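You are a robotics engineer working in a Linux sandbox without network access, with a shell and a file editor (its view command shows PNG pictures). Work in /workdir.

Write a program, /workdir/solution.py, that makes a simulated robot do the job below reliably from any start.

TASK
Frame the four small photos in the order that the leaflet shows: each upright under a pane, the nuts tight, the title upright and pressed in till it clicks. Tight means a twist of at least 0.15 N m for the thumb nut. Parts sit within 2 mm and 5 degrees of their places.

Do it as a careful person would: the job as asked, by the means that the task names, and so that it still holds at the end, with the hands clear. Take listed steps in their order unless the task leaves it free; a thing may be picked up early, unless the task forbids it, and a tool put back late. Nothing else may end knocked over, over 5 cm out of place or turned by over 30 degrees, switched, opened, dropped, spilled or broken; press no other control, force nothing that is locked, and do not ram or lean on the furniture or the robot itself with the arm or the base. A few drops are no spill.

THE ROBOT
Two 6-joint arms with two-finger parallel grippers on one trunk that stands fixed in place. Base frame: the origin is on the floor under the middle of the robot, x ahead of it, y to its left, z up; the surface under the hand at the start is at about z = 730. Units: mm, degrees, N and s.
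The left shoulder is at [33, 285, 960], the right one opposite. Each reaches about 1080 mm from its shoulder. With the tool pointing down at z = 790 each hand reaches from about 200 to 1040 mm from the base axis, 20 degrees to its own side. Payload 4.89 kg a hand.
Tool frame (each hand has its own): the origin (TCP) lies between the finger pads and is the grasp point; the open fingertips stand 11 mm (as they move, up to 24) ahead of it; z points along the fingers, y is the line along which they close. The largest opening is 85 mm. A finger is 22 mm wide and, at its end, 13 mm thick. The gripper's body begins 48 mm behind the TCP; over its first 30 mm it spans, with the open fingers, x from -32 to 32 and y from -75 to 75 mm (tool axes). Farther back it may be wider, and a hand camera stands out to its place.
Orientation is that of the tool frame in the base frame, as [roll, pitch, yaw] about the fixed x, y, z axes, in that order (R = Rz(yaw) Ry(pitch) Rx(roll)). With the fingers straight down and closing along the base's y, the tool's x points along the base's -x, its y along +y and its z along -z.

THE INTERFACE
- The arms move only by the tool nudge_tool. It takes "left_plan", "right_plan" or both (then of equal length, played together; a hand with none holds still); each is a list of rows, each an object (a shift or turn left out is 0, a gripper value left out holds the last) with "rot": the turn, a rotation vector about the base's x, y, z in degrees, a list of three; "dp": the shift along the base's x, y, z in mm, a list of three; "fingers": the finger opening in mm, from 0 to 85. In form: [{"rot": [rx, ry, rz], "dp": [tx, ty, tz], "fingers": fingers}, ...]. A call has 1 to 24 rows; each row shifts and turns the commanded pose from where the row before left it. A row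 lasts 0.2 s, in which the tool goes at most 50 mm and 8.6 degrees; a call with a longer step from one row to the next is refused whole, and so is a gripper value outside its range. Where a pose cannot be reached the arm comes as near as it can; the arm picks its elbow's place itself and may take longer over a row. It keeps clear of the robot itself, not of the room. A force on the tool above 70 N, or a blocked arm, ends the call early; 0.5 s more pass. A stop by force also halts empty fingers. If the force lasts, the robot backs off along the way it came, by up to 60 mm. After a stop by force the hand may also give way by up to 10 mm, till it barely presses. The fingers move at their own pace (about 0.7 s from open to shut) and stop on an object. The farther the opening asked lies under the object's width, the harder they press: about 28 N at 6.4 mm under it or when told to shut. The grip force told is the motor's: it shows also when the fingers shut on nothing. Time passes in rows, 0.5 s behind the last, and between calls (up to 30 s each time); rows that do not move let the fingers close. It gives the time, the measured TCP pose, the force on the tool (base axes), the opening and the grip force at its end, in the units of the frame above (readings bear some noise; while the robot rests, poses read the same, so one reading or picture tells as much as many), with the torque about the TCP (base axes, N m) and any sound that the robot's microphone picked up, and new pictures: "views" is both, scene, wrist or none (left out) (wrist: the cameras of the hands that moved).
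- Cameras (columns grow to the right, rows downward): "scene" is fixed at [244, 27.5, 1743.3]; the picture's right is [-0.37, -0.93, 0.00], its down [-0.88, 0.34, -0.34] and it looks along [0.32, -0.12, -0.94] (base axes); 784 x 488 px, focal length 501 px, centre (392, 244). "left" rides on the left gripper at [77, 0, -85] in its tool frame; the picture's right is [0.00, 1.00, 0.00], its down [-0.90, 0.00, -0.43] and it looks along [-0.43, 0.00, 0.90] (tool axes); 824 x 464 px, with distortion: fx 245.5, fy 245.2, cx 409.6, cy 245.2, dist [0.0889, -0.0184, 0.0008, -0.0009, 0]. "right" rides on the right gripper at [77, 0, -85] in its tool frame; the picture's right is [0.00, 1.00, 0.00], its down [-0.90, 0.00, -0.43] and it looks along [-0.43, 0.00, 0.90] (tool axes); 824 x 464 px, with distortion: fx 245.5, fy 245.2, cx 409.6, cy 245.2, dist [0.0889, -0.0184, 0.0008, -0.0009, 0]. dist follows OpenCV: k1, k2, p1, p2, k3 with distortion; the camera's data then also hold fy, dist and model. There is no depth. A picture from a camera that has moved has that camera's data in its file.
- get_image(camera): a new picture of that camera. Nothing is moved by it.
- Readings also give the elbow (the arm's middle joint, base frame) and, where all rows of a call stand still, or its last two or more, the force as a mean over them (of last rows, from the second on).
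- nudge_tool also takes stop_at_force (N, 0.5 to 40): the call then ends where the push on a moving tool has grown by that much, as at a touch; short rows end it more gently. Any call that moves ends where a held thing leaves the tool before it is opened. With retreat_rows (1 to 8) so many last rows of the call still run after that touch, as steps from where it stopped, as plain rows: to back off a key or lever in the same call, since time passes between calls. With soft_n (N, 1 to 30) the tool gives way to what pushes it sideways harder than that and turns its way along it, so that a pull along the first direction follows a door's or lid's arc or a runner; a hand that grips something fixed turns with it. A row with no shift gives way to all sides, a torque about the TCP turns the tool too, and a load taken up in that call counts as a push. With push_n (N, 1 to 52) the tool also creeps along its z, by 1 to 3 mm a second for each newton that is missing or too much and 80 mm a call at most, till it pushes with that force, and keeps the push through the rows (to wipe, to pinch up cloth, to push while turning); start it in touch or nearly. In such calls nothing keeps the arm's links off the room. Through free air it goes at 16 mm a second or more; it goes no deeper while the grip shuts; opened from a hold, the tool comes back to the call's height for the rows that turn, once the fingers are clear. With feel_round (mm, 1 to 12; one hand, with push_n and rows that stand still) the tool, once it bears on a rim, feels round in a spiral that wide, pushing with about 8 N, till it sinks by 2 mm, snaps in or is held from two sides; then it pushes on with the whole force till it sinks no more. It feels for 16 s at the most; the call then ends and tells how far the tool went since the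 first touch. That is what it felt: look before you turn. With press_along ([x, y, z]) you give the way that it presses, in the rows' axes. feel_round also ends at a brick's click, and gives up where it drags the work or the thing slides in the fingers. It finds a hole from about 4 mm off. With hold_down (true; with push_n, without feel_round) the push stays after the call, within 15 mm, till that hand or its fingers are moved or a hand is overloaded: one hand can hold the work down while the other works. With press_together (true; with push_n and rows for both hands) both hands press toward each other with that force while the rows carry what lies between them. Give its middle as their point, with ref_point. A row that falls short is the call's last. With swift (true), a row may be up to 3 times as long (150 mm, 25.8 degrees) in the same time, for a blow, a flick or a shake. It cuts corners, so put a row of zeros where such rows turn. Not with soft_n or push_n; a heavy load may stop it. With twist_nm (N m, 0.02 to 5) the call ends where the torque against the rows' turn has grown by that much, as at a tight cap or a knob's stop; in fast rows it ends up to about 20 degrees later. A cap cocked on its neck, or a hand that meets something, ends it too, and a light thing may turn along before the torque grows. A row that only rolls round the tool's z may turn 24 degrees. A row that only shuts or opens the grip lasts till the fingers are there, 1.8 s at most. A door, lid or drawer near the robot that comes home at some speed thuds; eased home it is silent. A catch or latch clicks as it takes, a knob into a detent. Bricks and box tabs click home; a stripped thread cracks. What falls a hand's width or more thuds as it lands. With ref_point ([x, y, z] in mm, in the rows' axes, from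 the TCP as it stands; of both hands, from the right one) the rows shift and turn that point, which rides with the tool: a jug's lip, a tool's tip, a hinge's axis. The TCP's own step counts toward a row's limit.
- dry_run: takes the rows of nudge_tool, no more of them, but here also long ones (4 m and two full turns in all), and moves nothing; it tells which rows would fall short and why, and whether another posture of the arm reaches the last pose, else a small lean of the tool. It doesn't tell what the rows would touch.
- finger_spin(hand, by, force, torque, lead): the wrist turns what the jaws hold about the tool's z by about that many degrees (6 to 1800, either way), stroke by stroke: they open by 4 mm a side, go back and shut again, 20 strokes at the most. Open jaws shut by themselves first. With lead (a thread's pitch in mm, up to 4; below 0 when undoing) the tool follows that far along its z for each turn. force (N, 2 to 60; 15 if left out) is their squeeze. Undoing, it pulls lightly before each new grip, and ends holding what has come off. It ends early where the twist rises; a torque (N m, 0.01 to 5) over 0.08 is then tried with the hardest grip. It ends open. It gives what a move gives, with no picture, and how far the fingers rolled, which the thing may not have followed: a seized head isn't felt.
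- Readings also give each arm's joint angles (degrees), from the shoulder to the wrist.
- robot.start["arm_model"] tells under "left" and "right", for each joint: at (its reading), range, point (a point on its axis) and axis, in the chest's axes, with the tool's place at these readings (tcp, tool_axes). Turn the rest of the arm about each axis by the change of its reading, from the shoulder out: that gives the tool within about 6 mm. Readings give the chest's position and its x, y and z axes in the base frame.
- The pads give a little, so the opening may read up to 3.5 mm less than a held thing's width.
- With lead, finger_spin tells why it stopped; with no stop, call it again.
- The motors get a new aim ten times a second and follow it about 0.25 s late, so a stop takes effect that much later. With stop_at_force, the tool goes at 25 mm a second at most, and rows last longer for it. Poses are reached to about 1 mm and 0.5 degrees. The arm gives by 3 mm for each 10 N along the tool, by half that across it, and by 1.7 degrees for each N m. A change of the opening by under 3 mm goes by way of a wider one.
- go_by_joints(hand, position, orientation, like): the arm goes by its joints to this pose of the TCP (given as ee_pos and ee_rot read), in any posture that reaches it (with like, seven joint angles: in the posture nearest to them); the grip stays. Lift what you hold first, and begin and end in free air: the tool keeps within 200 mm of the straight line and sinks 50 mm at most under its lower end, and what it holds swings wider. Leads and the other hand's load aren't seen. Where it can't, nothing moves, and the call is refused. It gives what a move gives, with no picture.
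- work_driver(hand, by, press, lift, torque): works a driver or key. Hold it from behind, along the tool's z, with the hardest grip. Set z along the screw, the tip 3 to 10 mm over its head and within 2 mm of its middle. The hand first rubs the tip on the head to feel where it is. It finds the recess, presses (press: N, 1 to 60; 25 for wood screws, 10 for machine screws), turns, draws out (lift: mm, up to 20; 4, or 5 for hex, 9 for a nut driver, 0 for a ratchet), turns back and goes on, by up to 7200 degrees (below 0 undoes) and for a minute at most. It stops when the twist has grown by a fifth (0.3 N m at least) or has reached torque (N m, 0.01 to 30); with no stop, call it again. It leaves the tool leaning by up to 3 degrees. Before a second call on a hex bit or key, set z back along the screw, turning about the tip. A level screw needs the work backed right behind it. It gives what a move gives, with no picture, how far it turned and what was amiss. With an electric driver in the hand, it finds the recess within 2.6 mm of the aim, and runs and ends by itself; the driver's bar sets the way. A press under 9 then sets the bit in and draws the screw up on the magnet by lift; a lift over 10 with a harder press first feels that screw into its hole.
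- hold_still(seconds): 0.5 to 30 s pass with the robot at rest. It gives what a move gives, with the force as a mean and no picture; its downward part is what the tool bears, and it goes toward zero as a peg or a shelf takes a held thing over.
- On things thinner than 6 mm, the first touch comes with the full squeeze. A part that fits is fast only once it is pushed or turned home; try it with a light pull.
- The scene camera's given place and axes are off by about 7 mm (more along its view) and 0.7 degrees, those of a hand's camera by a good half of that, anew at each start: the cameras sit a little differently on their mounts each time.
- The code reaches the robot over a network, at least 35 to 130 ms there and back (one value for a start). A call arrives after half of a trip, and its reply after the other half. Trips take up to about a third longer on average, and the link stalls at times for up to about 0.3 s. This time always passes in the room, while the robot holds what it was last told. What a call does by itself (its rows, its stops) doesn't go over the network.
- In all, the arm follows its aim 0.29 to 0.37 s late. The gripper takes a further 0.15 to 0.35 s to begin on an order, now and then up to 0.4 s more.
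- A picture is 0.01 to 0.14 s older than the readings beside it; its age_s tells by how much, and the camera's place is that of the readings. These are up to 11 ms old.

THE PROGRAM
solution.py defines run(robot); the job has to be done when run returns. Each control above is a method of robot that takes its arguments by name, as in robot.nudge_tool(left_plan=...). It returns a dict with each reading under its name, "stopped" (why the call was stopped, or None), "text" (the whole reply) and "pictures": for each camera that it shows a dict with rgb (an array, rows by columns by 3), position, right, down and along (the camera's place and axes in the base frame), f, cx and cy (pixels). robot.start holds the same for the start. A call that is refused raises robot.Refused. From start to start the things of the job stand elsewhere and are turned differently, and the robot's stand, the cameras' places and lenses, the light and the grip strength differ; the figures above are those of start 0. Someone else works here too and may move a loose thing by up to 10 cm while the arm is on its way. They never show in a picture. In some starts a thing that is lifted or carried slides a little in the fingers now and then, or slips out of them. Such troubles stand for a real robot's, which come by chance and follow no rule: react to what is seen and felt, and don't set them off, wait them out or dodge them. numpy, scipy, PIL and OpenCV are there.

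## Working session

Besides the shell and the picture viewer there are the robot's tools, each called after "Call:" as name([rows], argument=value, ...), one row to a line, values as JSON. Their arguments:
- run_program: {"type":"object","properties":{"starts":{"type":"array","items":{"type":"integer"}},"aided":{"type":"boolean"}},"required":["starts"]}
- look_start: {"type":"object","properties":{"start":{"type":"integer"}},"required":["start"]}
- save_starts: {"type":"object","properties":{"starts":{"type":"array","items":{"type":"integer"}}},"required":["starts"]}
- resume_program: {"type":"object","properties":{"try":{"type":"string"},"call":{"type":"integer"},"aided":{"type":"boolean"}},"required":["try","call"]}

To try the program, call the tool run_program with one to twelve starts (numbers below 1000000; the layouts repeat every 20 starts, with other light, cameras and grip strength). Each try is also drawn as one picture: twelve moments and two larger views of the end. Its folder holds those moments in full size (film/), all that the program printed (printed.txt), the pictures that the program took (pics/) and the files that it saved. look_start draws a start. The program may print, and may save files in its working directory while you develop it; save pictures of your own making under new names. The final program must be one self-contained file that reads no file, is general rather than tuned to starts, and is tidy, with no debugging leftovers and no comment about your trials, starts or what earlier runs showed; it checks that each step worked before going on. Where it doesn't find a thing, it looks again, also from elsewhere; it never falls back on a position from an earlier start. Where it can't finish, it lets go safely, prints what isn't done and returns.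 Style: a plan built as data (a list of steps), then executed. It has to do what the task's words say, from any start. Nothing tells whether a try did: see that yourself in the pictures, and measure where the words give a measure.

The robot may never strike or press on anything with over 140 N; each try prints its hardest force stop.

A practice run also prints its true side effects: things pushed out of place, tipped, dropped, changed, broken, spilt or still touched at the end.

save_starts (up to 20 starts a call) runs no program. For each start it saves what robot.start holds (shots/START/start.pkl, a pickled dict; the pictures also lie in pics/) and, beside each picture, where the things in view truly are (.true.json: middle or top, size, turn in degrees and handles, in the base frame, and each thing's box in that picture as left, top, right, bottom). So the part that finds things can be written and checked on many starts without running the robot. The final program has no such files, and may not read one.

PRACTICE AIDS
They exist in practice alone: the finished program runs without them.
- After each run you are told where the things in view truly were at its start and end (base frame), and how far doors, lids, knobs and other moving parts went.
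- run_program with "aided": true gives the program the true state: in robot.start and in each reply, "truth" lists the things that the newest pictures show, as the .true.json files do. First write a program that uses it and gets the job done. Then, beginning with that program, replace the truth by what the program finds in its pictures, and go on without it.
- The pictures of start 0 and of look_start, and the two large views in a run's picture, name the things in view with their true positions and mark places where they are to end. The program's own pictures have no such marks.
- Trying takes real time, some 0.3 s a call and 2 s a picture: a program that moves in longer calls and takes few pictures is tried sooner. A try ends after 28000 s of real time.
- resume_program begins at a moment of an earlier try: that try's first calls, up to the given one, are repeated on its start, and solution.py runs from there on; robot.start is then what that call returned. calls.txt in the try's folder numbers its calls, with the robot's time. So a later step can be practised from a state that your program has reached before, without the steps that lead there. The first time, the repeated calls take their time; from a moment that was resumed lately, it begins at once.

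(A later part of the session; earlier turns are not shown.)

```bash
        for force, feel in (10, 2), (25, None):
            if not clicked:
                arm.push(force, feel)
                clicked = bool(arm.heard)
        self.check_hold(arm)
        if not clicked:
            raise Mishap('the title does not click in')
        self.let_go(arm)
        self.confirm(arm, step)

    def perform(self, step):
        for _ in range(TRIES):
            try:
                step.action(self, step)
                if step.base:
                    self.parts[step.part].mounted = True
                return True
            except Mishap as mishap:
                print(f'{step.part or "survey"}: {mishap}')
                self.recover(self.goal(step) if step.base else self.tray)
        return False


def make_plan():
    """The leaflet's steps: what is done, with which part, on which other, and where its middle ends."""
    return [Step(Job.survey, None, None, None),
            Step(Job.bring_in_reach, 'back', None, None),
            *[Step(Job.lay_photo, name, 'back', (*pocket, 3)) for name, pocket in zip(PHOTOS, POCKETS)],
            *[Step(Job.lay_pane, f'pane {i}', 'back', (*pocket, 7)) for i, pocket in enumerate(POCKETS, 1)],
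            Step(Job.lay_front, 'front', 'back', (0, 0, 14)),
            *[Step(Job.screw_nut, f'nut {i}', 'front', (*stud, 10)) for i, stud in enumerate(STUDS, 1)],
            Step(Job.press_title, 'title', 'front', (*SLOT, 6))]


def run(robot):
    plan = make_plan()
    job = Job(robot, plan)
    for index, step in enumerate(plan):
        if not job.perform(step):
            print('Not done:', ', '.join(later.part for later in plan[index:] if later.part))
            break
    for arm in job.arms:
        job.park(arm)
EOF
cat > hooks.py <<'EOF'


# ======== development hooks ========
import pickle, traceback, time, sys
np.set_printoptions(precision=1, suppress=True, linewidth=200)
DEV = dict(truth=[], t=0, log=[], views=[], lines=[])
def note(*a):
    s = f"{DEV['t']:6.1f} " + ' '.join(str(round(float(x), 2)) if isinstance(x, (float, np.floating)) else str(x) for x in a)
    DEV['lines'].append(s)
_print = print
def print(*a):
    note('PRINT', *a); _print(round(DEV['t']), *a)
def ps(T): return f'{T[:3,3]} y{yaw_of(T):.1f} t{tilt_of(T):.1f}'
class Spy:
    def __init__(s, r): s.r = r; s.start = r.start; s.Refused = r.Refused; s.n = 0
    def __getattr__(s, name):
        def f(**k):
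            rep = getattr(s.r, name)(**k); s.n += 1
            if 't' in rep: DEV['t'] = rep['t']
            if name == 'get_image' and rep.get('truth'): DEV['truth'] = rep['truth']
            if name != 'get_image':
                h = k.get('hand') or ('left' if 'left_plan' in k else 'right')
                rows = k.get(h + '_plan', [])
                d = np.sum([r.get('dp', [0, 0, 0]) for r in rows], 0) if rows else ''
                o = {a: b for a, b in k.items() if not a.endswith('plan')}
                note('      .', s.n, h[0], name[:6], len(rows), d, [r['fingers'] for r in rows if 'fingers' in r], o or '', '->', np.array(rep[h+'_ee_pos']), np.array(rep[h+'_ee_rot']), 'F', np.array(rep[h+'_wrist_force']), 'w', rep[h+'_width'],
                     (rep.get('stopped') or '')[:(12 if 'as was asked' in (rep.get('stopped') or '') else 300)], 'HEARD ' + str(rep['heard']) if rep.get('heard') else '', rep.get('fingers rolled', ''))
            return rep
        return f
def true_err(kind, T):
    ts = [t for t in DEV['truth'] if kind in t['name'] and 'parts board' not in t['name']]
    if not ts: return ''
    t = min(ts, key=lambda t: norm(np.array(t['centre']) - T[:3, 3])); c = np.array(t['centre'])
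    if kind == 'back': c[2] -= 9.5
    return f"err {T[:3,3]-c} yaw {wrap(yaw_of(T)-t['yaw']-90):.1f} truetilt {t['tilt']}"
def wrapm(cls, name, after):
    f = getattr(cls, name)
    def g(*a, **k):
        r = f(*a, **k); after(r, *a, **k); return r
    setattr(cls, name, g)
def _look(r, arm):
    DEV['views'].append(dict(h=arm.name, hand=arm.hand.copy(), mount=arm.mount.copy(), opening=arm.opening, held=None if arm.part is None else (arm.part.name, arm.held.copy()), truth=DEV['truth'], t=DEV['t'], focal=r.focal, centre=r.centre, dist=r.dist))
    note('    look', len(DEV['views']) - 1)
wrapm(Arm, 'look', _look)
_fit = fit
def fit(views, kind, guess, *a):
    r = _fit(views, kind, guess, *a)
    who = sys._getframe(1).f_code.co_name
    if who in ('fetch', 'confirm', 'check_seat', 'grounded', 'inspect'):
        note('    fit', who, kind, ps(r[0]), 'moved', (r[0] - guess)[:3, 3], 'agree', r[1], 'sight', r[2], true_err(kind, r[0]))
    return r
_fit_nut = fit_nut
def fit_nut(*a):
    r = _fit_nut(*a); note('    fit_nut', ps(r[0]), r[1], r[2], true_err('nut', r[0])); return r
_cal = calibrate
def calibrate(*a):
    r = _cal(*a); note('  calibrate', (r[0] - MOUNT)[:3, 3], ps(r[1]), r[2], true_err('front', r[1])); return r
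wrapm(Job, 'inspect', lambda r, j, arm, part, yaw: note('  inspect', part.name, arm.name, r, ps(part.pose)))
wrapm(Job, 'search', lambda r, j, part: note('  search', part.name, ps(part.pose), true_err(part.kind, part.pose)))
wrapm(Job, 'take', lambda r, j, part, goal: note('  took', part.name, r.name, 'held', ps(r.held)))
wrapm(Job, 'check_seat', lambda r, j, arm, v: note('  seat', r, ps(arm.held)))
wrapm(Job, 'set_down', lambda r, j, arm, spot: note('  set down', ps(spot)))
wrapm(Job, 'fetch', lambda r, j, step: note('  fetched; home hand', ps(r[1])))
_push = Arm.push
def push(arm, force, feel=None):
    DEV.setdefault('feels', []).append(arm.part.name if arm.part else '-'); return _push(arm, force, feel)
Arm.push = push
_perform = Job.perform
def perform(j, step):
    note('STEP', step.part)
    if step.part in SKIP: return True
    r = _perform(j, step)
    if step.part is None:
        for p in j.parts.values(): note('  survey', p.name, 'LOST' if p.lost else ps(p.pose) + ' ' + true_err(p.kind, p.pose))
    return r
Job.perform = perform
if QUICK:
    _spin = Arm.spin
    def spin(arm, degrees, torque):
        _spin(arm, 300, torque); return 'torque asked'
    Arm.spin = spin
_run = run
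def run(robot):
    t0 = time.process_time()
    try:
        _run(Spy(robot))
    except Exception:
        print(traceback.format_exc())
    print('end; feels', DEV.get('feels'), 'cpu', round(time.process_time() - t0), 'pics', len(DEV['views']))
    open('notes.txt', 'w').write('\n'.join(DEV['lines']) + '\n')
    pickle.dump(DEV['views'], open('views.pkl', 'wb'))
EOF
cat > mk.sh <<'EOF'
#!/bin/bash
# usage: mk.sh final | mk.sh dev QUICK "SKIPLIST"
cd /workdir/dev
if [ "$1" = final ]; then cat see.py act.py > ../solution.py
else (cat see.py act.py; echo; echo "QUICK = ${2:-0}; SKIP = [${3}]"; cat hooks.py) > ../solution.py; fi
python -c "import sys; sys.path.insert(0,'/workdir'); import solution"
EOF
chmod +x mk.sh; ./mk.sh dev 1; grep -h -o "the force on the tool changed[^|]*" ../runs/004*/printed.txt ../runs/00[567]*/printed.txt | head -2
```

```text
the force on the tool changed by as much as was asked; the commanded pose now lies on the row's line, as far along as the tool got
the force on the tool changed by as much as was asked; the commanded pose now lies on the row's line, as far along as the tool got
```

Call:
run_program(starts=[0,5,12], aided=true)

```text
start 0: the program ran to its end; ended at 1994 s after 1329 calls; force stops 0; side effects: none; picture: runs/010_start0/film.png
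truly, at the start (base frame, mm): pocketed back board middle [707.0, -50.0, 757.0], turned -90.0 degrees; small poppy photo middle [625.0, 285.0, 751.0], turned -86.0 degrees; acrylic pane middle [515.0, -385.0, 751.0], turned -93.0 degrees; small beach photo middle [515.0, 190.0, 751.0], turned -89.0 degrees; acrylic pane middle [515.0, -290.0, 751.0], turned -91.0 degrees; small autumn photo middle [625.0, 190.0, 751.0], turned -92.0 degrees; acrylic pane middle [625.0, -385.0, 751.0], turned -89.0 degrees; small snow photo middle [515.0, 285.0, 751.0], turned -95.0 degrees; acrylic pane middle [625.0, -290.0, 751.0], turned -87.0 degrees; four-window front middle [530.0, -50.0, 754.0], turned -90.0 degrees; thumb nut middle [697.0, 156.0, 744.0], turned -71.0 degrees; thumb nut middle [637.0, 359.0, 739.0], turned -11.0 degrees; thumb nut middle [799.0, 173.0, 744.0], turned 41.0 degrees; thumb nut middle [699.0, 251.0, 744.0], turned 45.0 degrees; title plate middle [725.0, -264.0, 745.0], turned -122.0 degrees; seasons frame parts board middle [625.0, -50.0, 739.0], turned -90.0 degrees
truly, at the end (base frame, mm): pocketed back board middle [707.0, -50.0, 757.0], turned -90.0 degrees; small poppy photo middle [538.0, 23.0, 761.0], turned -89.0 degrees; acrylic pane middle [515.0, -385.0, 751.0], turned -93.0 degrees; small beach photo middle [515.0, 190.0, 751.0], turned -89.0 degrees; acrylic pane middle [515.0, -290.0, 751.0], turned -91.0 degrees; small autumn photo middle [625.0, 190.0, 751.0], turned -92.0 degrees; acrylic pane middle [625.0, -385.0, 751.0], turned -89.0 degrees; small snow photo middle [515.0, 285.0, 751.0], turned -95.0 degrees; acrylic pane middle [625.0, -290.0, 751.0], turned -87.0 degrees; four-window front middle [530.0, -50.0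, 754.0], turned -90.0 degrees; thumb nut middle [697.0, 156.0, 744.0], turned -71.0 degrees; thumb nut middle [637.0, 359.0, 739.0], turned -11.0 degrees; thumb nut middle [799.0, 173.0, 744.0], turned 41.0 degrees; thumb nut middle [699.0, 251.0, 744.0], turned 45.0 degrees; title plate middle [725.0, -264.0, 745.0], turned -122.0 degrees; round foot middle [720.0, -545.0, 739.0], turned -90.0 degrees
293 spring photo: the spring photo could not be brought to its place
466 spring photo: the spring photo could not be brought to its place
648 spring photo: the spring photo could not be brought to its place
820 spring photo: the spring photo could not be brought to its place
995 spring photo: the spring photo could not be brought to its place
1167 spring photo: the spring photo could not be brought to its place
1340 spring photo: the spring photo could not be brought to its place
1639 spring photo: the spring photo could not be brought to its place
1814 spring photo: the spring photo could not be brought to its place
1988 spring photo: the spring photo could not be brought to its place
1988 Not done: spring photo, summer photo, fall photo, winter photo, pane 1, pane 2, pane 3, pane 4, front, nut 1, nut 2, nut 3, nut 4, title
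1994 end; feels None cpu 361 pics 355

start 5: the program ran to its end; ended at 3350 s after 1425 calls; force stops 0; side effects: none; picture: runs/010_start5/film.png
truly, at the start (base frame, mm): pocketed back board middle [893.0, -94.0, 757.0], turned 90.0 degrees; small poppy photo middle [775.0, 335.0, 751.0], turned -86.0 degrees; acrylic pane middle [665.0, -335.0, 751.0], turned -93.0 degrees; small beach photo middle [665.0, 240.0, 751.0], turned -89.0 degrees; acrylic pane middle [665.0, -240.0, 751.0], turned -91.0 degrees; small autumn photo middle [775.0, 240.0, 751.0], turned -92.0 degrees; acrylic pane middle [775.0, -335.0, 751.0], turned -89.0 degrees; small snow photo middle [665.0, 335.0, 751.0], turned -95.0 degrees; acrylic pane middle [775.0, -240.0, 751.0], turned -87.0 degrees; four-window front middle [680.0, 0.0, 754.0], turned -90.0 degrees; thumb nut middle [875.0, 410.0, 739.0], turned -7.0 degrees; thumb nut middle [846.0, 97.0, 744.0], turned 138.0 degrees; thumb nut middle [921.0, 408.0, 740.0], turned -3.0 degrees; thumb nut middle [974.0, 250.0, 735.0], turned 163.0 degrees; title plate middle [913.0, -359.0, 745.0], turned 153.0 degrees; seasons frame parts board middle [775.0, 0.0, 739.0], turned -90.0 degrees
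truly, at the end (base frame, mm): pocketed back board middle [893.0, -94.0, 757.0], turned 90.0 degrees; small poppy photo middle [775.0, 335.0, 751.0], turned -86.0 degrees; acrylic pane middle [665.0, -335.0, 751.0], turned -93.0 degrees; small beach photo middle [665.0, 240.0, 751.0], turned -89.0 degrees; acrylic pane middle [665.0, -240.0, 751.0], turned -91.0 degrees; small autumn photo middle [775.0, 240.0, 751.0], turned -92.0 degrees; acrylic pane middle [775.0, -335.0, 751.0], turned -89.0 degrees; small snow photo middle [665.0, 335.0, 751.0], turned -95.0 degrees; acrylic pane middle [775.0, -240.0, 751.0], turned -87.0 degrees; four-window front middle [680.0, 0.0, 754.0], turned -90.0 degrees; thumb nut middle [875.0, 410.0, 739.0], turned -7.0 degrees; thumb nut middle [846.0, 97.0, 744.0], turned 138.0 degrees; thumb nut middle [921.0, 408.0, 740.0], turned -3.0 degrees; thumb nut middle [974.0, 250.0, 735.0], turned 163.0 degrees; title plate middle [913.0, -359.0, 745.0], turned 153.0 degrees
376 back: the back could not be made out
692 back: the back could not be made out
1022 back: the back could not be made out
1354 back: the back could not be made out
1604 back: the back could not be made out
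1933 back: the back could not be made out
2459 back: the back could not be made out
2765 back: the back could not be made out
3058 back: the back could not be made out
3344 back: the back could not be made out
3344 Not done: back, spring photo, summer photo, fall photo, winter photo, pane 1, pane 2, pane 3, pane 4, front, nut 1, nut 2, nut 3, nut 4, title
3350 end; feels None cpu 1129 pics 511

start 12: the program ran to its end; ended at 416 s after 252 calls; force stops 0; side effects: none; picture: runs/010_start12/film.png
truly, at the start (base frame, mm): pocketed back board middle [705.0, -15.0, 757.0], turned -90.0 degrees; small poppy photo middle [622.0, 320.0, 751.0], turned -86.0 degrees; acrylic pane middle [514.0, -350.0, 751.0], turned -93.0 degrees; small beach photo middle [512.0, 225.0, 751.0], turned -89.0 degrees; acrylic pane middle [514.0, -255.0, 751.0], turned -91.0 degrees; small autumn photo middle [622.0, 225.0, 751.0], turned -92.0 degrees; acrylic pane middle [624.0, -350.0, 751.0], turned -89.0 degrees; small snow photo middle [512.0, 320.0, 751.0], turned -95.0 degrees; acrylic pane middle [624.0, -255.0, 751.0], turned -87.0 degrees; four-window front middle [528.0, -15.0, 754.0], turned -90.0 degrees; thumb nut middle [754.0, 341.0, 744.0], turned 65.0 degrees; thumb nut middle [805.0, -69.0, 740.0], turned -173.0 degrees; thumb nut middle [606.0, 392.0, 740.0], turned -170.0 degrees; thumb nut middle [436.0, 332.0, 741.0], turned 86.0 degrees; title plate middle [785.0, -298.0, 745.0], turned -61.0 degrees; seasons frame parts board middle [623.0, -15.0, 739.0], turned -90.0 degrees
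truly, at the end (base frame, mm): pocketed back board middle [705.0, -15.0, 757.0], turned -90.0 degrees; small poppy photo middle [648.0, 91.0, 759.0], turned -79.0 degrees; acrylic pane middle [514.0, -350.0, 751.0], turned -93.0 degrees; small beach photo middle [512.0, 225.0, 751.0], turned -89.0 degrees; acrylic pane middle [514.0, -255.0, 751.0], turned -91.0 degrees; small autumn photo middle [622.0, 225.0, 751.0], turned -92.0 degrees; acrylic pane middle [624.0, -350.0, 751.0], turned -89.0 degrees; small snow photo middle [512.0, 320.0, 751.0], turned -95.0 degrees; acrylic pane middle [624.0, -255.0, 751.0], turned -87.0 degrees; four-window front middle [528.0, -15.0, 754.0], turned -90.0 degrees; thumb nut middle [754.0, 341.0, 744.0], turned 65.0 degrees; thumb nut middle [805.0, -69.0, 740.0], turned -173.0 degrees; thumb nut middle [606.0, 392.0, 740.0], turned -170.0 degrees; thumb nut middle [436.0, 332.0, 741.0], turned 86.0 degrees; title plate middle [785.0, -298.0, 745.0], turned -61.0 degrees; round foot middle [720.0, -495.0, 739.0], turned -90.0 degrees
158 spring photo: stopped in row 6 (right hand): the held thing left the tool; the commanded pose is now the measured one
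182 spring photo: the spring photo is not in the fingers
208 spring photo: stopped in row 6 (left hand): the held thing left the tool; the commanded pose is now the measured one
289 spring photo: stopped in row 6 (right hand): the held thing left the tool; the commanded pose is now the measured one
356 spring photo: stopped in row 6 (right hand): the held thing left the tool; the commanded pose is now the measured one
378 spring photo: the fingers met something beside the spring photo
386 spring photo: the fingers met something beside the spring photo
394 spring photo: the fingers met something beside the spring photo
402 spring photo: the fingers met something beside the spring photo
410 spring photo: the fingers met something beside the spring photo
411 Not done: spring photo, summer photo, fall photo, winter photo, pane 1, pane 2, pane 3, pane 4, front, nut 1, nut 2, nut 3, nut 4, title
416 end; feels None cpu 157 pics 62
```

```bash
cd /workdir; ls; ls dev runs; wc -l dev/*.py; cat dev/mk.sh; cat dev/see.py
```

```text
dev
pics
runs
shots
solution.py
start0
dev:
act.py
base.py
ds.py
geo.py
hooks.py
l1.py
l2.py
l3.py
l4.py
m1.py
m2.py
mk.sh
see.py
t1.py
t2.py
t3.py
t4.py
t5.py
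t6.py
t7.py
t8.py
t9.py

runs:
002_start0
003_start0
004_start0
005_start0
006_start0
007_start0
008_start0
008_start4
009_start20
009_start21
009_start22
009_start24
009_start25
009_start27
009_start29
009_start32
009_start33
009_start34
009_start35
009_start38
010_start0
010_start12
010_start5
  738 dev/act.py
   96 dev/base.py
   10 dev/ds.py
   21 dev/geo.py
   91 dev/hooks.py
   10 dev/l1.py
    4 dev/l2.py
   60 dev/l3.py
   61 dev/l4.py
   22 dev/m1.py
   14 dev/m2.py
  409 dev/see.py
   19 dev/t1.py
   12 dev/t2.py
   34 dev/t3.py
   31 dev/t4.py
   20 dev/t5.py
   29 dev/t6.py
   12 dev/t7.py
   13 dev/t8.py
   18 dev/t9.py
 1724 total
#!/bin/bash
# usage: mk.sh final | mk.sh dev QUICK "SKIPLIST"
cd /workdir/dev
if [ "$1" = final ]; then cat see.py act.py > ../solution.py
else (cat see.py act.py; echo; echo "QUICK = ${2:-0}; SKIP = [${3}]"; cat hooks.py) > ../solution.py; fi
python -c "import sys; sys.path.insert(0,'/workdir'); import solution"
"""Frames four photos: photos, panes, front, thumb nuts and title, in the leaflet's order."""
import re
from collections import namedtuple

import cv2
import numpy as np
from numpy.linalg import inv, norm
from scipy.ndimage import gaussian_filter1d
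from scipy.spatial.transform import Rotation

# ---------------------------------------------------------------- the kit and the robot
# A part's frame has its origin in the part's middle, x toward the top of the picture,
# y to the picture's left and z out of the face. Lengths are mm, angles degrees.

SIZE = {'back': (130, 320, 18), 'front': (130, 320, 10), 'photo': (72, 50, 4),
        'pane': (72, 50, 4), 'title': (16, 70, 12), 'nut': (22, 22, 10)}
POCKETS = [(7, 108), (7, 36), (7, -36), (7, -108)]
WINDOW = (64, 42)
STUDS = [(53, 148), (-53, -148), (-53, 148), (53, -148)]
SLOT = (-46, 0)
LABEL = (-49, 0), (11, 60.5)

# The parts board, its middle as seen from the front that lies on it, and the rests that are fixed to it.
TRAY_SIZE = (350, 800)
TRAY_FROM_FRONT = (95, 0, -15)
BARS = [(-95, 72), (-95, -72)]
BAR_SIZE = (124, 10)
STANDS = [(x, y) for x in (0, -110) for y in (335, 240, -240, -335)]
STAND_SIZE = (52, 32)

TIP = ([0, 20, 28.3, 40.2, 50.3, 60.4, 70.4, 85.3], [24.1, 24.2, 23.6, 22.3, 20.9, 18.9, 16.4, 11.0])


# ---------------------------------------------------------------- poses

def turn(*rotvec):
    return Rotation.from_rotvec(np.ravel(rotvec), degrees=True).as_matrix()


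def pose(p=(0, 0, 0), R=np.eye(3)):
    T = np.eye(4)
    T[:3, :3], T[:3, 3] = R, p
    return T


def flat(x, y, z, yaw=0.0):
    return pose((x, y, z), turn(0, 0, yaw))


def carry(T, points):
    return np.asarray(points, float) @ T[:3, :3].T + T[:3, 3]


def shifted(T, change):
    """T moved by change[:3] and turned about its own origin by change[3:], in the outer axes."""
    return pose(T[:3, 3] + change[:3], turn(change[3:]) @ T[:3, :3])


def yaw_of(T):
    return np.degrees(np.arctan2(T[1, 0] - T[0, 1], T[0, 0] + T[1, 1]))


def tilt_of(T):
    return np.degrees(np.arccos(np.clip(T[2, 2], -1, 1)))


def wrap(angle, period=360):
    return (angle + period / 2) % period - period / 2


def raised(T, height):
    return pose(T[:3, 3] + (0, 0, height), T[:3, :3])


def levelled(T):
    return flat(*T[:3, 3], yaw_of(T))


def apart(A, B):
    return norm(A[:2, 3] - B[:2, 3])


def tip(opening):
    """How far the fingertips stand ahead of the TCP."""
    return float(np.interp(opening, *TIP))


# A hand's pose is that of its tool turned over, so that a hand with no tilt points straight down.
TURNED_OVER = pose(R=turn(0, 180, 0))
HALF_TURN = flat(0, 0, 0, 180)
MOUNT = pose((77, 0, -85), Rotation.from_euler('zy', [90, -25.5], degrees=True).as_matrix())


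# ---------------------------------------------------------------- pictures

class View:
    """A picture with its camera's pose and a mask of what the hand leaves free."""

    def __init__(self, picture, tool=None, mount=None, opening=None):
        self.rgb = np.asarray(picture['rgb'], np.float32)
        self.focal = np.array([picture['f'], picture.get('fy', picture['f'])])
        self.centre = np.array([picture['cx'], picture['cy']]) - 0.5
        self.dist = picture.get('dist', np.zeros(5))
        self.free = np.zeros(self.rgb.shape[:2], np.uint8)
        self.free[4:-4, 4:-4] = 1
        self.tool = tool
        if tool is None:
            axes = np.array([picture['right'], picture['down'], picture['along']], float).T
            self.camera = pose(picture['position'], Rotation.from_matrix(axes).as_matrix())
        else:
            self.camera = tool @ mount
            self.hide_hand(opening)

    def project(self, points):
        q = (points - self.camera[:3, 3]) @ self.camera[:3, :3]
        x, y = (np.clip(q[..., i] / np.maximum(q[..., 2], 1.0), -m, m) for i, m in ((0, 1.7), (1, 1.1)))
        k1, k2, p1, p2, _ = self.dist
        r2 = x * x + y * y
        gain = 1 + k1 * r2 + k2 * r2 * r2
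        return np.stack([x * gain + 2 * p1 * x * y + p2 * (r2 + 2 * x * x),
                         y * gain + 2 * p2 * x * y + p1 * (r2 + 2 * y * y)], -1) * self.focal + self.centre

    def hide(self, corners):
        hull = cv2.convexHull(self.project(corners).round().astype(np.int32))
        cv2.fillConvexPoly(self.free, hull, 0)

    def hide_part(self, kind, T):
        half = np.array(SIZE[kind]) / 2 + 2
        self.hide(carry(T, [half * (x, y, z) for x in (-1, 1) for y in (-1, 1) for z in (-1, 1)]))

    def hide_hand(self, opening):
        a, t = opening / 2, tip(opening)
        finger = 12.5, [(a - 1, t + 1), (a + 9, t + 1), (a + 15, t - 12), (a + 15, t - 45), (a - 1, t - 45)]
        links = 20, [(a + 1, t - 42), (a + 30, t - 44), (a + 34, t - 65), (70, -50), (76, -70), (a / 3, -70)]
        body = 36, [(0, -62), (30, -62), (30, -75), (0, -75)]
        for half, outline in finger, links, body:
            for side in 1, -1:
                self.hide(carry(self.tool, [(x, side * y, z) for x in (-half, half) for y, z in outline]))

    def sample(self, uv):
        uv = uv.astype(np.float32)
        return cv2.remap(self.rgb, uv[..., 0], uv[..., 1], cv2.INTER_LINEAR, borderMode=cv2.BORDER_REPLICATE)

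    def shows(self, uv):
        u, v = (np.clip(uv[..., i].round().astype(int), 0, self.free.shape[1 - i] - 1) for i in (0, 1))
        return self.free[v, u] > 0

    def rectify(self, T, half, step):
        """The plane z = 0 of frame T, rows along x and columns along y, and where it is seen."""
        x, y = (np.arange(-round(h / step), round(h / step) + 1) * step for h in half)
        grid = np.stack([*np.meshgrid(x, y, indexing='ij'), np.zeros((len(x), len(y)))], -1)
        uv = self.project(carry(T, grid))
        return self.sample(uv), self.shows(uv)


# ---------------------------------------------------------------- edge models
# An edge sample is a row: point, outward normal, tangent, and the cue that is higher inside.

BRIGHT, DARK, BLUE, YELLOW = range(4)


def rim(centre, size, z, cue, eye=None, depth=0, hole=False):
    """Samples round a rectangle. Where the eye sees a side wall, the outline is that wall's foot."""
    rows = []
    for axis, sign in (0, 1), (0, -1), (1, 1), (1, -1):
        n, t = np.eye(3)[axis] * sign, np.eye(3)[1 - axis]
        middle = np.array([*centre, z]) + n * size[axis] / 2
        n = -n if hole else n
        if eye is not None and (eye - middle) @ n > 0:
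            if not depth:
                continue
            middle[2] -= depth
        span = size[1 - axis] / 2 - 3
        for s in np.linspace(-span, span, max(3, int(span / (2 if span < 40 else 4)))):
            rows.append([*(middle + t * s), *n, *t, cue])
    return rows


def nut_outline(eye):
    rows, face = [], 5 * np.sign(eye[2])
    for a in np.radians(np.arange(0, 360, 12)):
        n, t = np.array([np.cos(a), np.sin(a), 0]), np.array([-np.sin(a), np.cos(a), 0])
        radius, z = (10.4, -face) if (eye - 11 * n) @ n > 0 else (10.8, face)
        rows.append([*(radius * n + (0, 0, 0.9 * z)), *(n + (0, 0, z / 5)) / 2 ** 0.5, *t * 0.4, YELLOW])
        if len(rows) % 3 == 0 and abs(eye[2]) > 0.4 * norm(eye):
            rows.append([*(3.2 * n + (0, 0, face)), *n, *t * 0.2, DARK])
    for side in 1, -1:
        a = np.arctan2(eye[1], eye[0]) + side * np.arccos(11 / max(11, np.hypot(*eye[:2])))
        n = np.array([np.cos(a), np.sin(a), 0])
        if abs(eye[2]) < 0.9 * norm(eye):
            rows += [[*(11 * n + (0, 0, z)), *n, 0, 0, 0.5, YELLOW] for z in (-2, 2)]
    return rows


def outline(kind, eye):
    """The edges of a part as seen from a point given in the part's frame."""
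    if kind == 'nut':
        return np.array(nut_outline(eye))
    *size, height = SIZE[kind]
    cue, wall = {'front': (BRIGHT, 0), 'photo': (BRIGHT, 1.5), 'pane': (BLUE, 3)}.get(kind, (DARK, height))
    rows = [] if kind == 'title' else rim((0, 0), size, height / 2, cue, eye, wall)
    if kind == 'front':
        for pocket in POCKETS:
            rows += rim(pocket, WINDOW, height / 2, BRIGHT, eye, hole=True)
    elif kind == 'back':
        rows += rim(*LABEL, height / 2, BRIGHT)
    elif kind == 'title':
        rows += rim((0, 0), (13.3, 66.8), height / 2, BRIGHT)
    return np.array(rows)


def find_edges(view, kind, T, reach):
    """Searches across each model edge, up to reach pixels, for the strongest step of its cue."""
    edges = outline(kind, carry(inv(T), view.camera[:3, 3]))
    points, cue = edges[:, :3], edges[:, 9].astype(int)
    uv = view.project(carry(T, points))
    along = view.project(carry(T, points + edges[:, 6:9])) - uv
    out = view.project(carry(T, points + 0.1 * edges[:, 3:6])) - uv
    normal = along[:, ::-1] * (1, -1) / (norm(along, axis=1, keepdims=True) + 1e-9)
    normal *= np.sign((out * normal).sum(1, keepdims=True))
    s = np.arange(-reach - 3, reach + 3.1, 0.5)
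    line = uv[:, None] + normal[:, None] * s[:, None]
    rgb = np.mean([view.sample(line + k * along[:, None]) for k in (-1.5, -0.5, 0.5, 1.5)], 0)
    seen = view.shows(line[:, len(s) // 2 + np.array([-4, 0, 4])]).all(1)
    warm = rgb[..., :2].mean(-1)
    outside = (rgb[..., 2] / (warm + 1))[seen & (cue >= BLUE), -3:]
    tint = rgb[..., 2] - warm * (np.median(outside) if outside.size else 0.75)
    light = rgb.mean(-1)
    signal = np.choose(cue[:, None], [light, -light, 4 * tint, -2 * tint])
    step = -2 * gaussian_filter1d(signal, 1.6, axis=1, order=1) / (light.mean(1, keepdims=True) + 10)
    step *= view.shows(line)
    k = (step[:, 6:-6] * (1 - 0.3 * (s[6:-6] / reach) ** 2)).argmax(1) + 6
    a, b, c = (step[np.arange(len(k)), k + d] for d in (-1, 0, 1))
    offset = s[k] + 0.5 * np.clip((a - c) / np.minimum(2 * (a - 2 * b + c), -1e-6), -1, 1)
    strength = np.clip(b / 0.06 - 0.3, 0, 1) * (b >= 0.95 * np.maximum(a, c))
    return points[seen], (uv + normal * offset[:, None])[seen], normal[seen], strength[seen], len(edges)


def misfit(view, T, edges):
    points, uv, normal = edges[:3]
    return ((view.project(carry(T, points)) - uv) * normal).sum(1)


def minimise(residuals, weights, x, freedom, tolerance):
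    """Robust Gauss-Newton steps; freedom is how far each unknown may be expected to stray from zero."""
    for _ in range(3):
        r = residuals(x)
        J = np.stack([(residuals(x + 0.02 * e) - r) / 0.02 for e in np.eye(len(x))], 1)
        change = np.zeros(len(x))
        for _ in range(3):
            w = weights / (1 + ((r + J @ change) / tolerance) ** 2)
            stiffness = 1 / np.square(freedom)
            change = -np.linalg.solve(J.T @ (J * w[:, None]) + np.diag(stiffness), J.T @ (w * r) + stiffness * x)
        x = x + change
    return x


LYING = (50, 50, 0.01, 0.01, 0.01, 50)
LEVEL = (50, 50, 30, 0.01, 0.01, 50)
ANYHOW = (50, 50, 30, 30, 30, 50)


def fit(views, kind, guess, freedom=LYING, reaches=(8, 4, 2.5)):
    """Fits a part's edges to pictures. Gives its pose, the share of the seen edges that agree
    with it, and the share of its edges that are in sight."""
    x = np.zeros(6)
    for reach in reaches:
        found = [find_edges(v, kind, shifted(guess, x), reach) for v in views]
        weights = np.concatenate([edges[3] for edges in found])
        if len(weights) < 8:
            return guess, 0.0, 0.0

        def residuals(x):
            T = shifted(guess, x)
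            return np.concatenate([misfit(v, T, edges) for v, edges in zip(views, found)])

        x = minimise(residuals, weights, x, freedom, reach / 4)
    agreement = np.mean(weights / (1 + residuals(x) ** 4))
    return shifted(guess, x), agreement, len(weights) / sum(edges[4] for edges in found)


def fit_nut(views, guess):
    """Fits a nut that may lie flat, lean on an edge or stand on its rim."""
    leans = [(0, 0)] + [(40, a) for a in range(0, 360, 45)] + [(90, a) for a in range(0, 180, 30)]
    starts = [pose(guess[:3, 3], turn(0, 0, way) @ turn(0, lean, 0)) for lean, way in leans]
    fits = [fit(views, 'nut', T, (8, 8, 5, 25, 25, 25), (7, 4, 2.5, 2)) for T in starts]
    T, agreement, in_sight = max(fits, key=lambda f: f[1])
    axis = T[:3, 2] * np.sign(T[2, 2])
    lean, way = np.degrees([np.arccos(min(axis[2], 1)), np.arctan2(axis[1], axis[0])])
    return pose(T[:3, 3], turn(0, 0, way) @ turn(0, lean, 0)), agreement, in_sight


def calibrate(views, front, height_doubt):
    """The camera's pose on the hand and the front's pose, from several views of the front."""
    x, seen = np.zeros(10), []

    def unpack(x):
        return shifted(MOUNT, x[:6]), shifted(front, np.r_[x[6:9], 0, 0, x[9]])

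    def residuals(x):
        mount, T = unpack(x)
        for view in views:
            view.camera = view.tool @ mount
        return np.concatenate([misfit(v, T, edges) for v, edges in zip(views, seen)])

    for view in views:
        own = fit([view], 'front', front, LEVEL, (14, 8, 4))[0]
        own = fit([view], 'front', own, ANYHOW, (4, 2.5))[0]
        seen.append(find_edges(view, 'front', own, 2.5))
    weights = np.concatenate([edges[3] for edges in seen])
    for tolerance in 10, 3, 1, 0.4:
        x = minimise(residuals, weights, x, (20, 20, 20, 2, 2, 2, 99, 99, height_doubt, 99), tolerance)
    agreement = np.mean(weights / (1 + residuals(x) ** 4))
    return *unpack(x), agreement


# ---------------------------------------------------------------- telling parts apart
# The leaflet's photos from left to right, each as eleven bands from its foot to its top:
# lightness, red over green, and yellow over blue.

PHOTOS = {
    'spring photo': [[-40, -40, -33, -28, -25, -20, -2, 58, 58, 43, 30],
                     [87, 52, 20, -16, -28, -33, -28, -6, -8, -16, -24],
                     [26, 24, 23, 20, 20, 19, -9, -24, -28, -33, -40]],
    'summer photo': [[-8, -4, 7, -30, -27, 11, 26, 21, 19, 1, -15],
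                     [22, 22, -7, -42, -43, 13, 22, 17, 8, 0, -12],
                     [22, 21, -2, -26, -27, 8, 15, 9, 2, -6, -17]],
    'fall photo': [[-33, -36, -32, -25, -15, -9, 4, 15, 45, 49, 37],
                   [22, 20, 26, 19, 19, 19, -1, -15, -28, -37, -42],
                   [18, 16, 18, 18, 21, 21, -3, -17, -25, -32, -36]],
    'winter photo': [[7, 5, 6, 12, -14, -24, 4, 15, 12, -4, -18],
                     [1, 1, 0, 0, -3, -6, 2, 7, 4, 0, -5],
                     [3, 2, 1, 1, 0, -4, -1, 4, 2, -2, -7]]}

LETTERING = [' #####                   ####                               ',
             ' ###                    ##  #                               ',
             ' ###    #         ###   ###     #   #    #    #   ###   ##  ',
             ' ##### ###### ## ####    #### ###### ## ### ########## #### ',
             ' ###  ## ####  # ##        ######### ## ###### ## #  # #### ',
             ' ###  ## #### ## ##     ##  ####  ## #### #### ## # #### ## ',
             ' ###   ###  ########    #####  ### #### ###  ### ########## ']


def photo_likeness(view, T, name):
    rgb, seen = view.rectify(T @ pose((0, 0, 2)), (33, 21), 1.0)
    if seen.mean(1).min() < 0.3:
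        return 0.0
    rows = (rgb * seen[..., None]).sum(1) / seen.sum(1, keepdims=True)
    r, g, b = np.log(rows[:66].reshape(11, 6, 3).mean(1) + 5).T
    bands = np.array([(r + g + b) / 3, 2 * (r - g), (r + g) / 2 - b])
    bands -= bands.mean(1, keepdims=True)
    wanted = np.array(PHOTOS[name]) / 100
    size = norm(wanted)
    return float((bands * wanted).sum() / (size * max(norm(bands), 0.5 * size)))


def title_likeness(view, T):
    face = view.rectify(T @ pose((0, 0, 6)), (5.5, 32), 0.5)[0][::-1, ::-1, :2].mean(-1)
    ink = cv2.GaussianBlur(cv2.dilate(face, np.ones((5, 5))), (0, 0), 2) - face
    ink /= cv2.blur(ink, (21, 23)) + 1
    letters = np.pad(np.array([[c == '#' for c in row] for row in LETTERING], np.float32), ((1, 1), (0, 0)))
    letters = cv2.GaussianBlur(cv2.resize(letters, None, fx=2, fy=2), (0, 0), 1)
    ink, letters = (a - a.mean(1, keepdims=True) * 0.5 for a in (ink, letters))
    return float(cv2.matchTemplate(ink, letters, cv2.TM_CCOEFF_NORMED).max())


def yellowness(rgb):
    return np.log((rgb[..., :2].mean(-1) + 8) / (rgb[..., 2] + 8))


def candidates(view, kind, middle, half):
    """Rough poses of things with the part's outline that lie level at about the height of middle."""
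    step = 4.0 if kind in ('front', 'back') else 2.0
    rgb, seen = view.rectify(pose(np.add(middle, (0, 0, SIZE[kind][2] / 2))), half, step / 2)
    rgb = cv2.GaussianBlur(rgb, (0, 0), 1)[::2, ::2]
    seen = cv2.erode(seen[::2, ::2].astype(np.uint8), np.ones((3, 3)))
    if kind == 'nut':
        yellow = yellowness(rgb)
        ground = cv2.medianBlur(np.clip(yellow * 100 + 80, 0, 255).astype(np.uint8), 23) / 100 - 0.8
        best = cv2.GaussianBlur(np.clip(yellow - ground, 0, 0.4), (0, 0), 2.5) * seen / 0.4
        yaws = np.zeros_like(best)
    else:
        r, g, b = np.log(rgb + 10).transpose(2, 0, 1)
        slopes = [complex_slope(c) for c in ((r + g + b) / 3, 3 * (r - b), 3 * (r - g))]
        field = sum(s * s for s in slopes) / (sum(abs(s) ** 2 for s in slopes) + 0.07 ** 2) * seen
        edges = outline('photo' if kind == 'pane' else kind, None)
        angles = np.arange(0, 360 if kind == 'front' else 180, 3 if step > 2 else 6)
        scores = np.array([outline_score(field, carry(flat(0, 0, 0, a), edges[:, :3]) / step,
                                         carry(flat(0, 0, 0, a), edges[:, 3:6])) for a in angles])
        best, yaws = scores.max(0), angles[scores.argmax(0)]
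    peaks = np.argwhere((best >= cv2.dilate(best, np.ones((9, 9)))) & (best > 0.25))
    peaks = sorted(peaks, key=lambda p: -best[tuple(p)])[:12]
    corner = np.array(middle[:2]) - np.round(np.divide(half, step / 2)) * step / 2
    return [(flat(*(corner + p * step), middle[2], yaws[tuple(p)]), best[tuple(p)]) for p in peaks]


def complex_slope(channel):
    rows, columns = np.gradient(channel)
    return rows + 1j * columns


def outline_score(field, points, normals):
    """How well the edge directions in field follow an outline, for each place of its middle."""
    radius = int(np.abs(points[:, :2]).max()) + 2
    kernel = np.zeros((2 * radius + 1,) * 2, complex)
    np.add.at(kernel, tuple(np.round(points[:, :2]).astype(int).T + radius), (normals[:, 0] + 1j * normals[:, 1]) ** 2)
    parts = [cv2.filter2D(f(field).astype(np.float32), -1, f(kernel).astype(np.float32),
                          borderType=cv2.BORDER_CONSTANT) for f in (np.real, np.imag)]
    return (parts[0] + parts[1]) / len(points)
```

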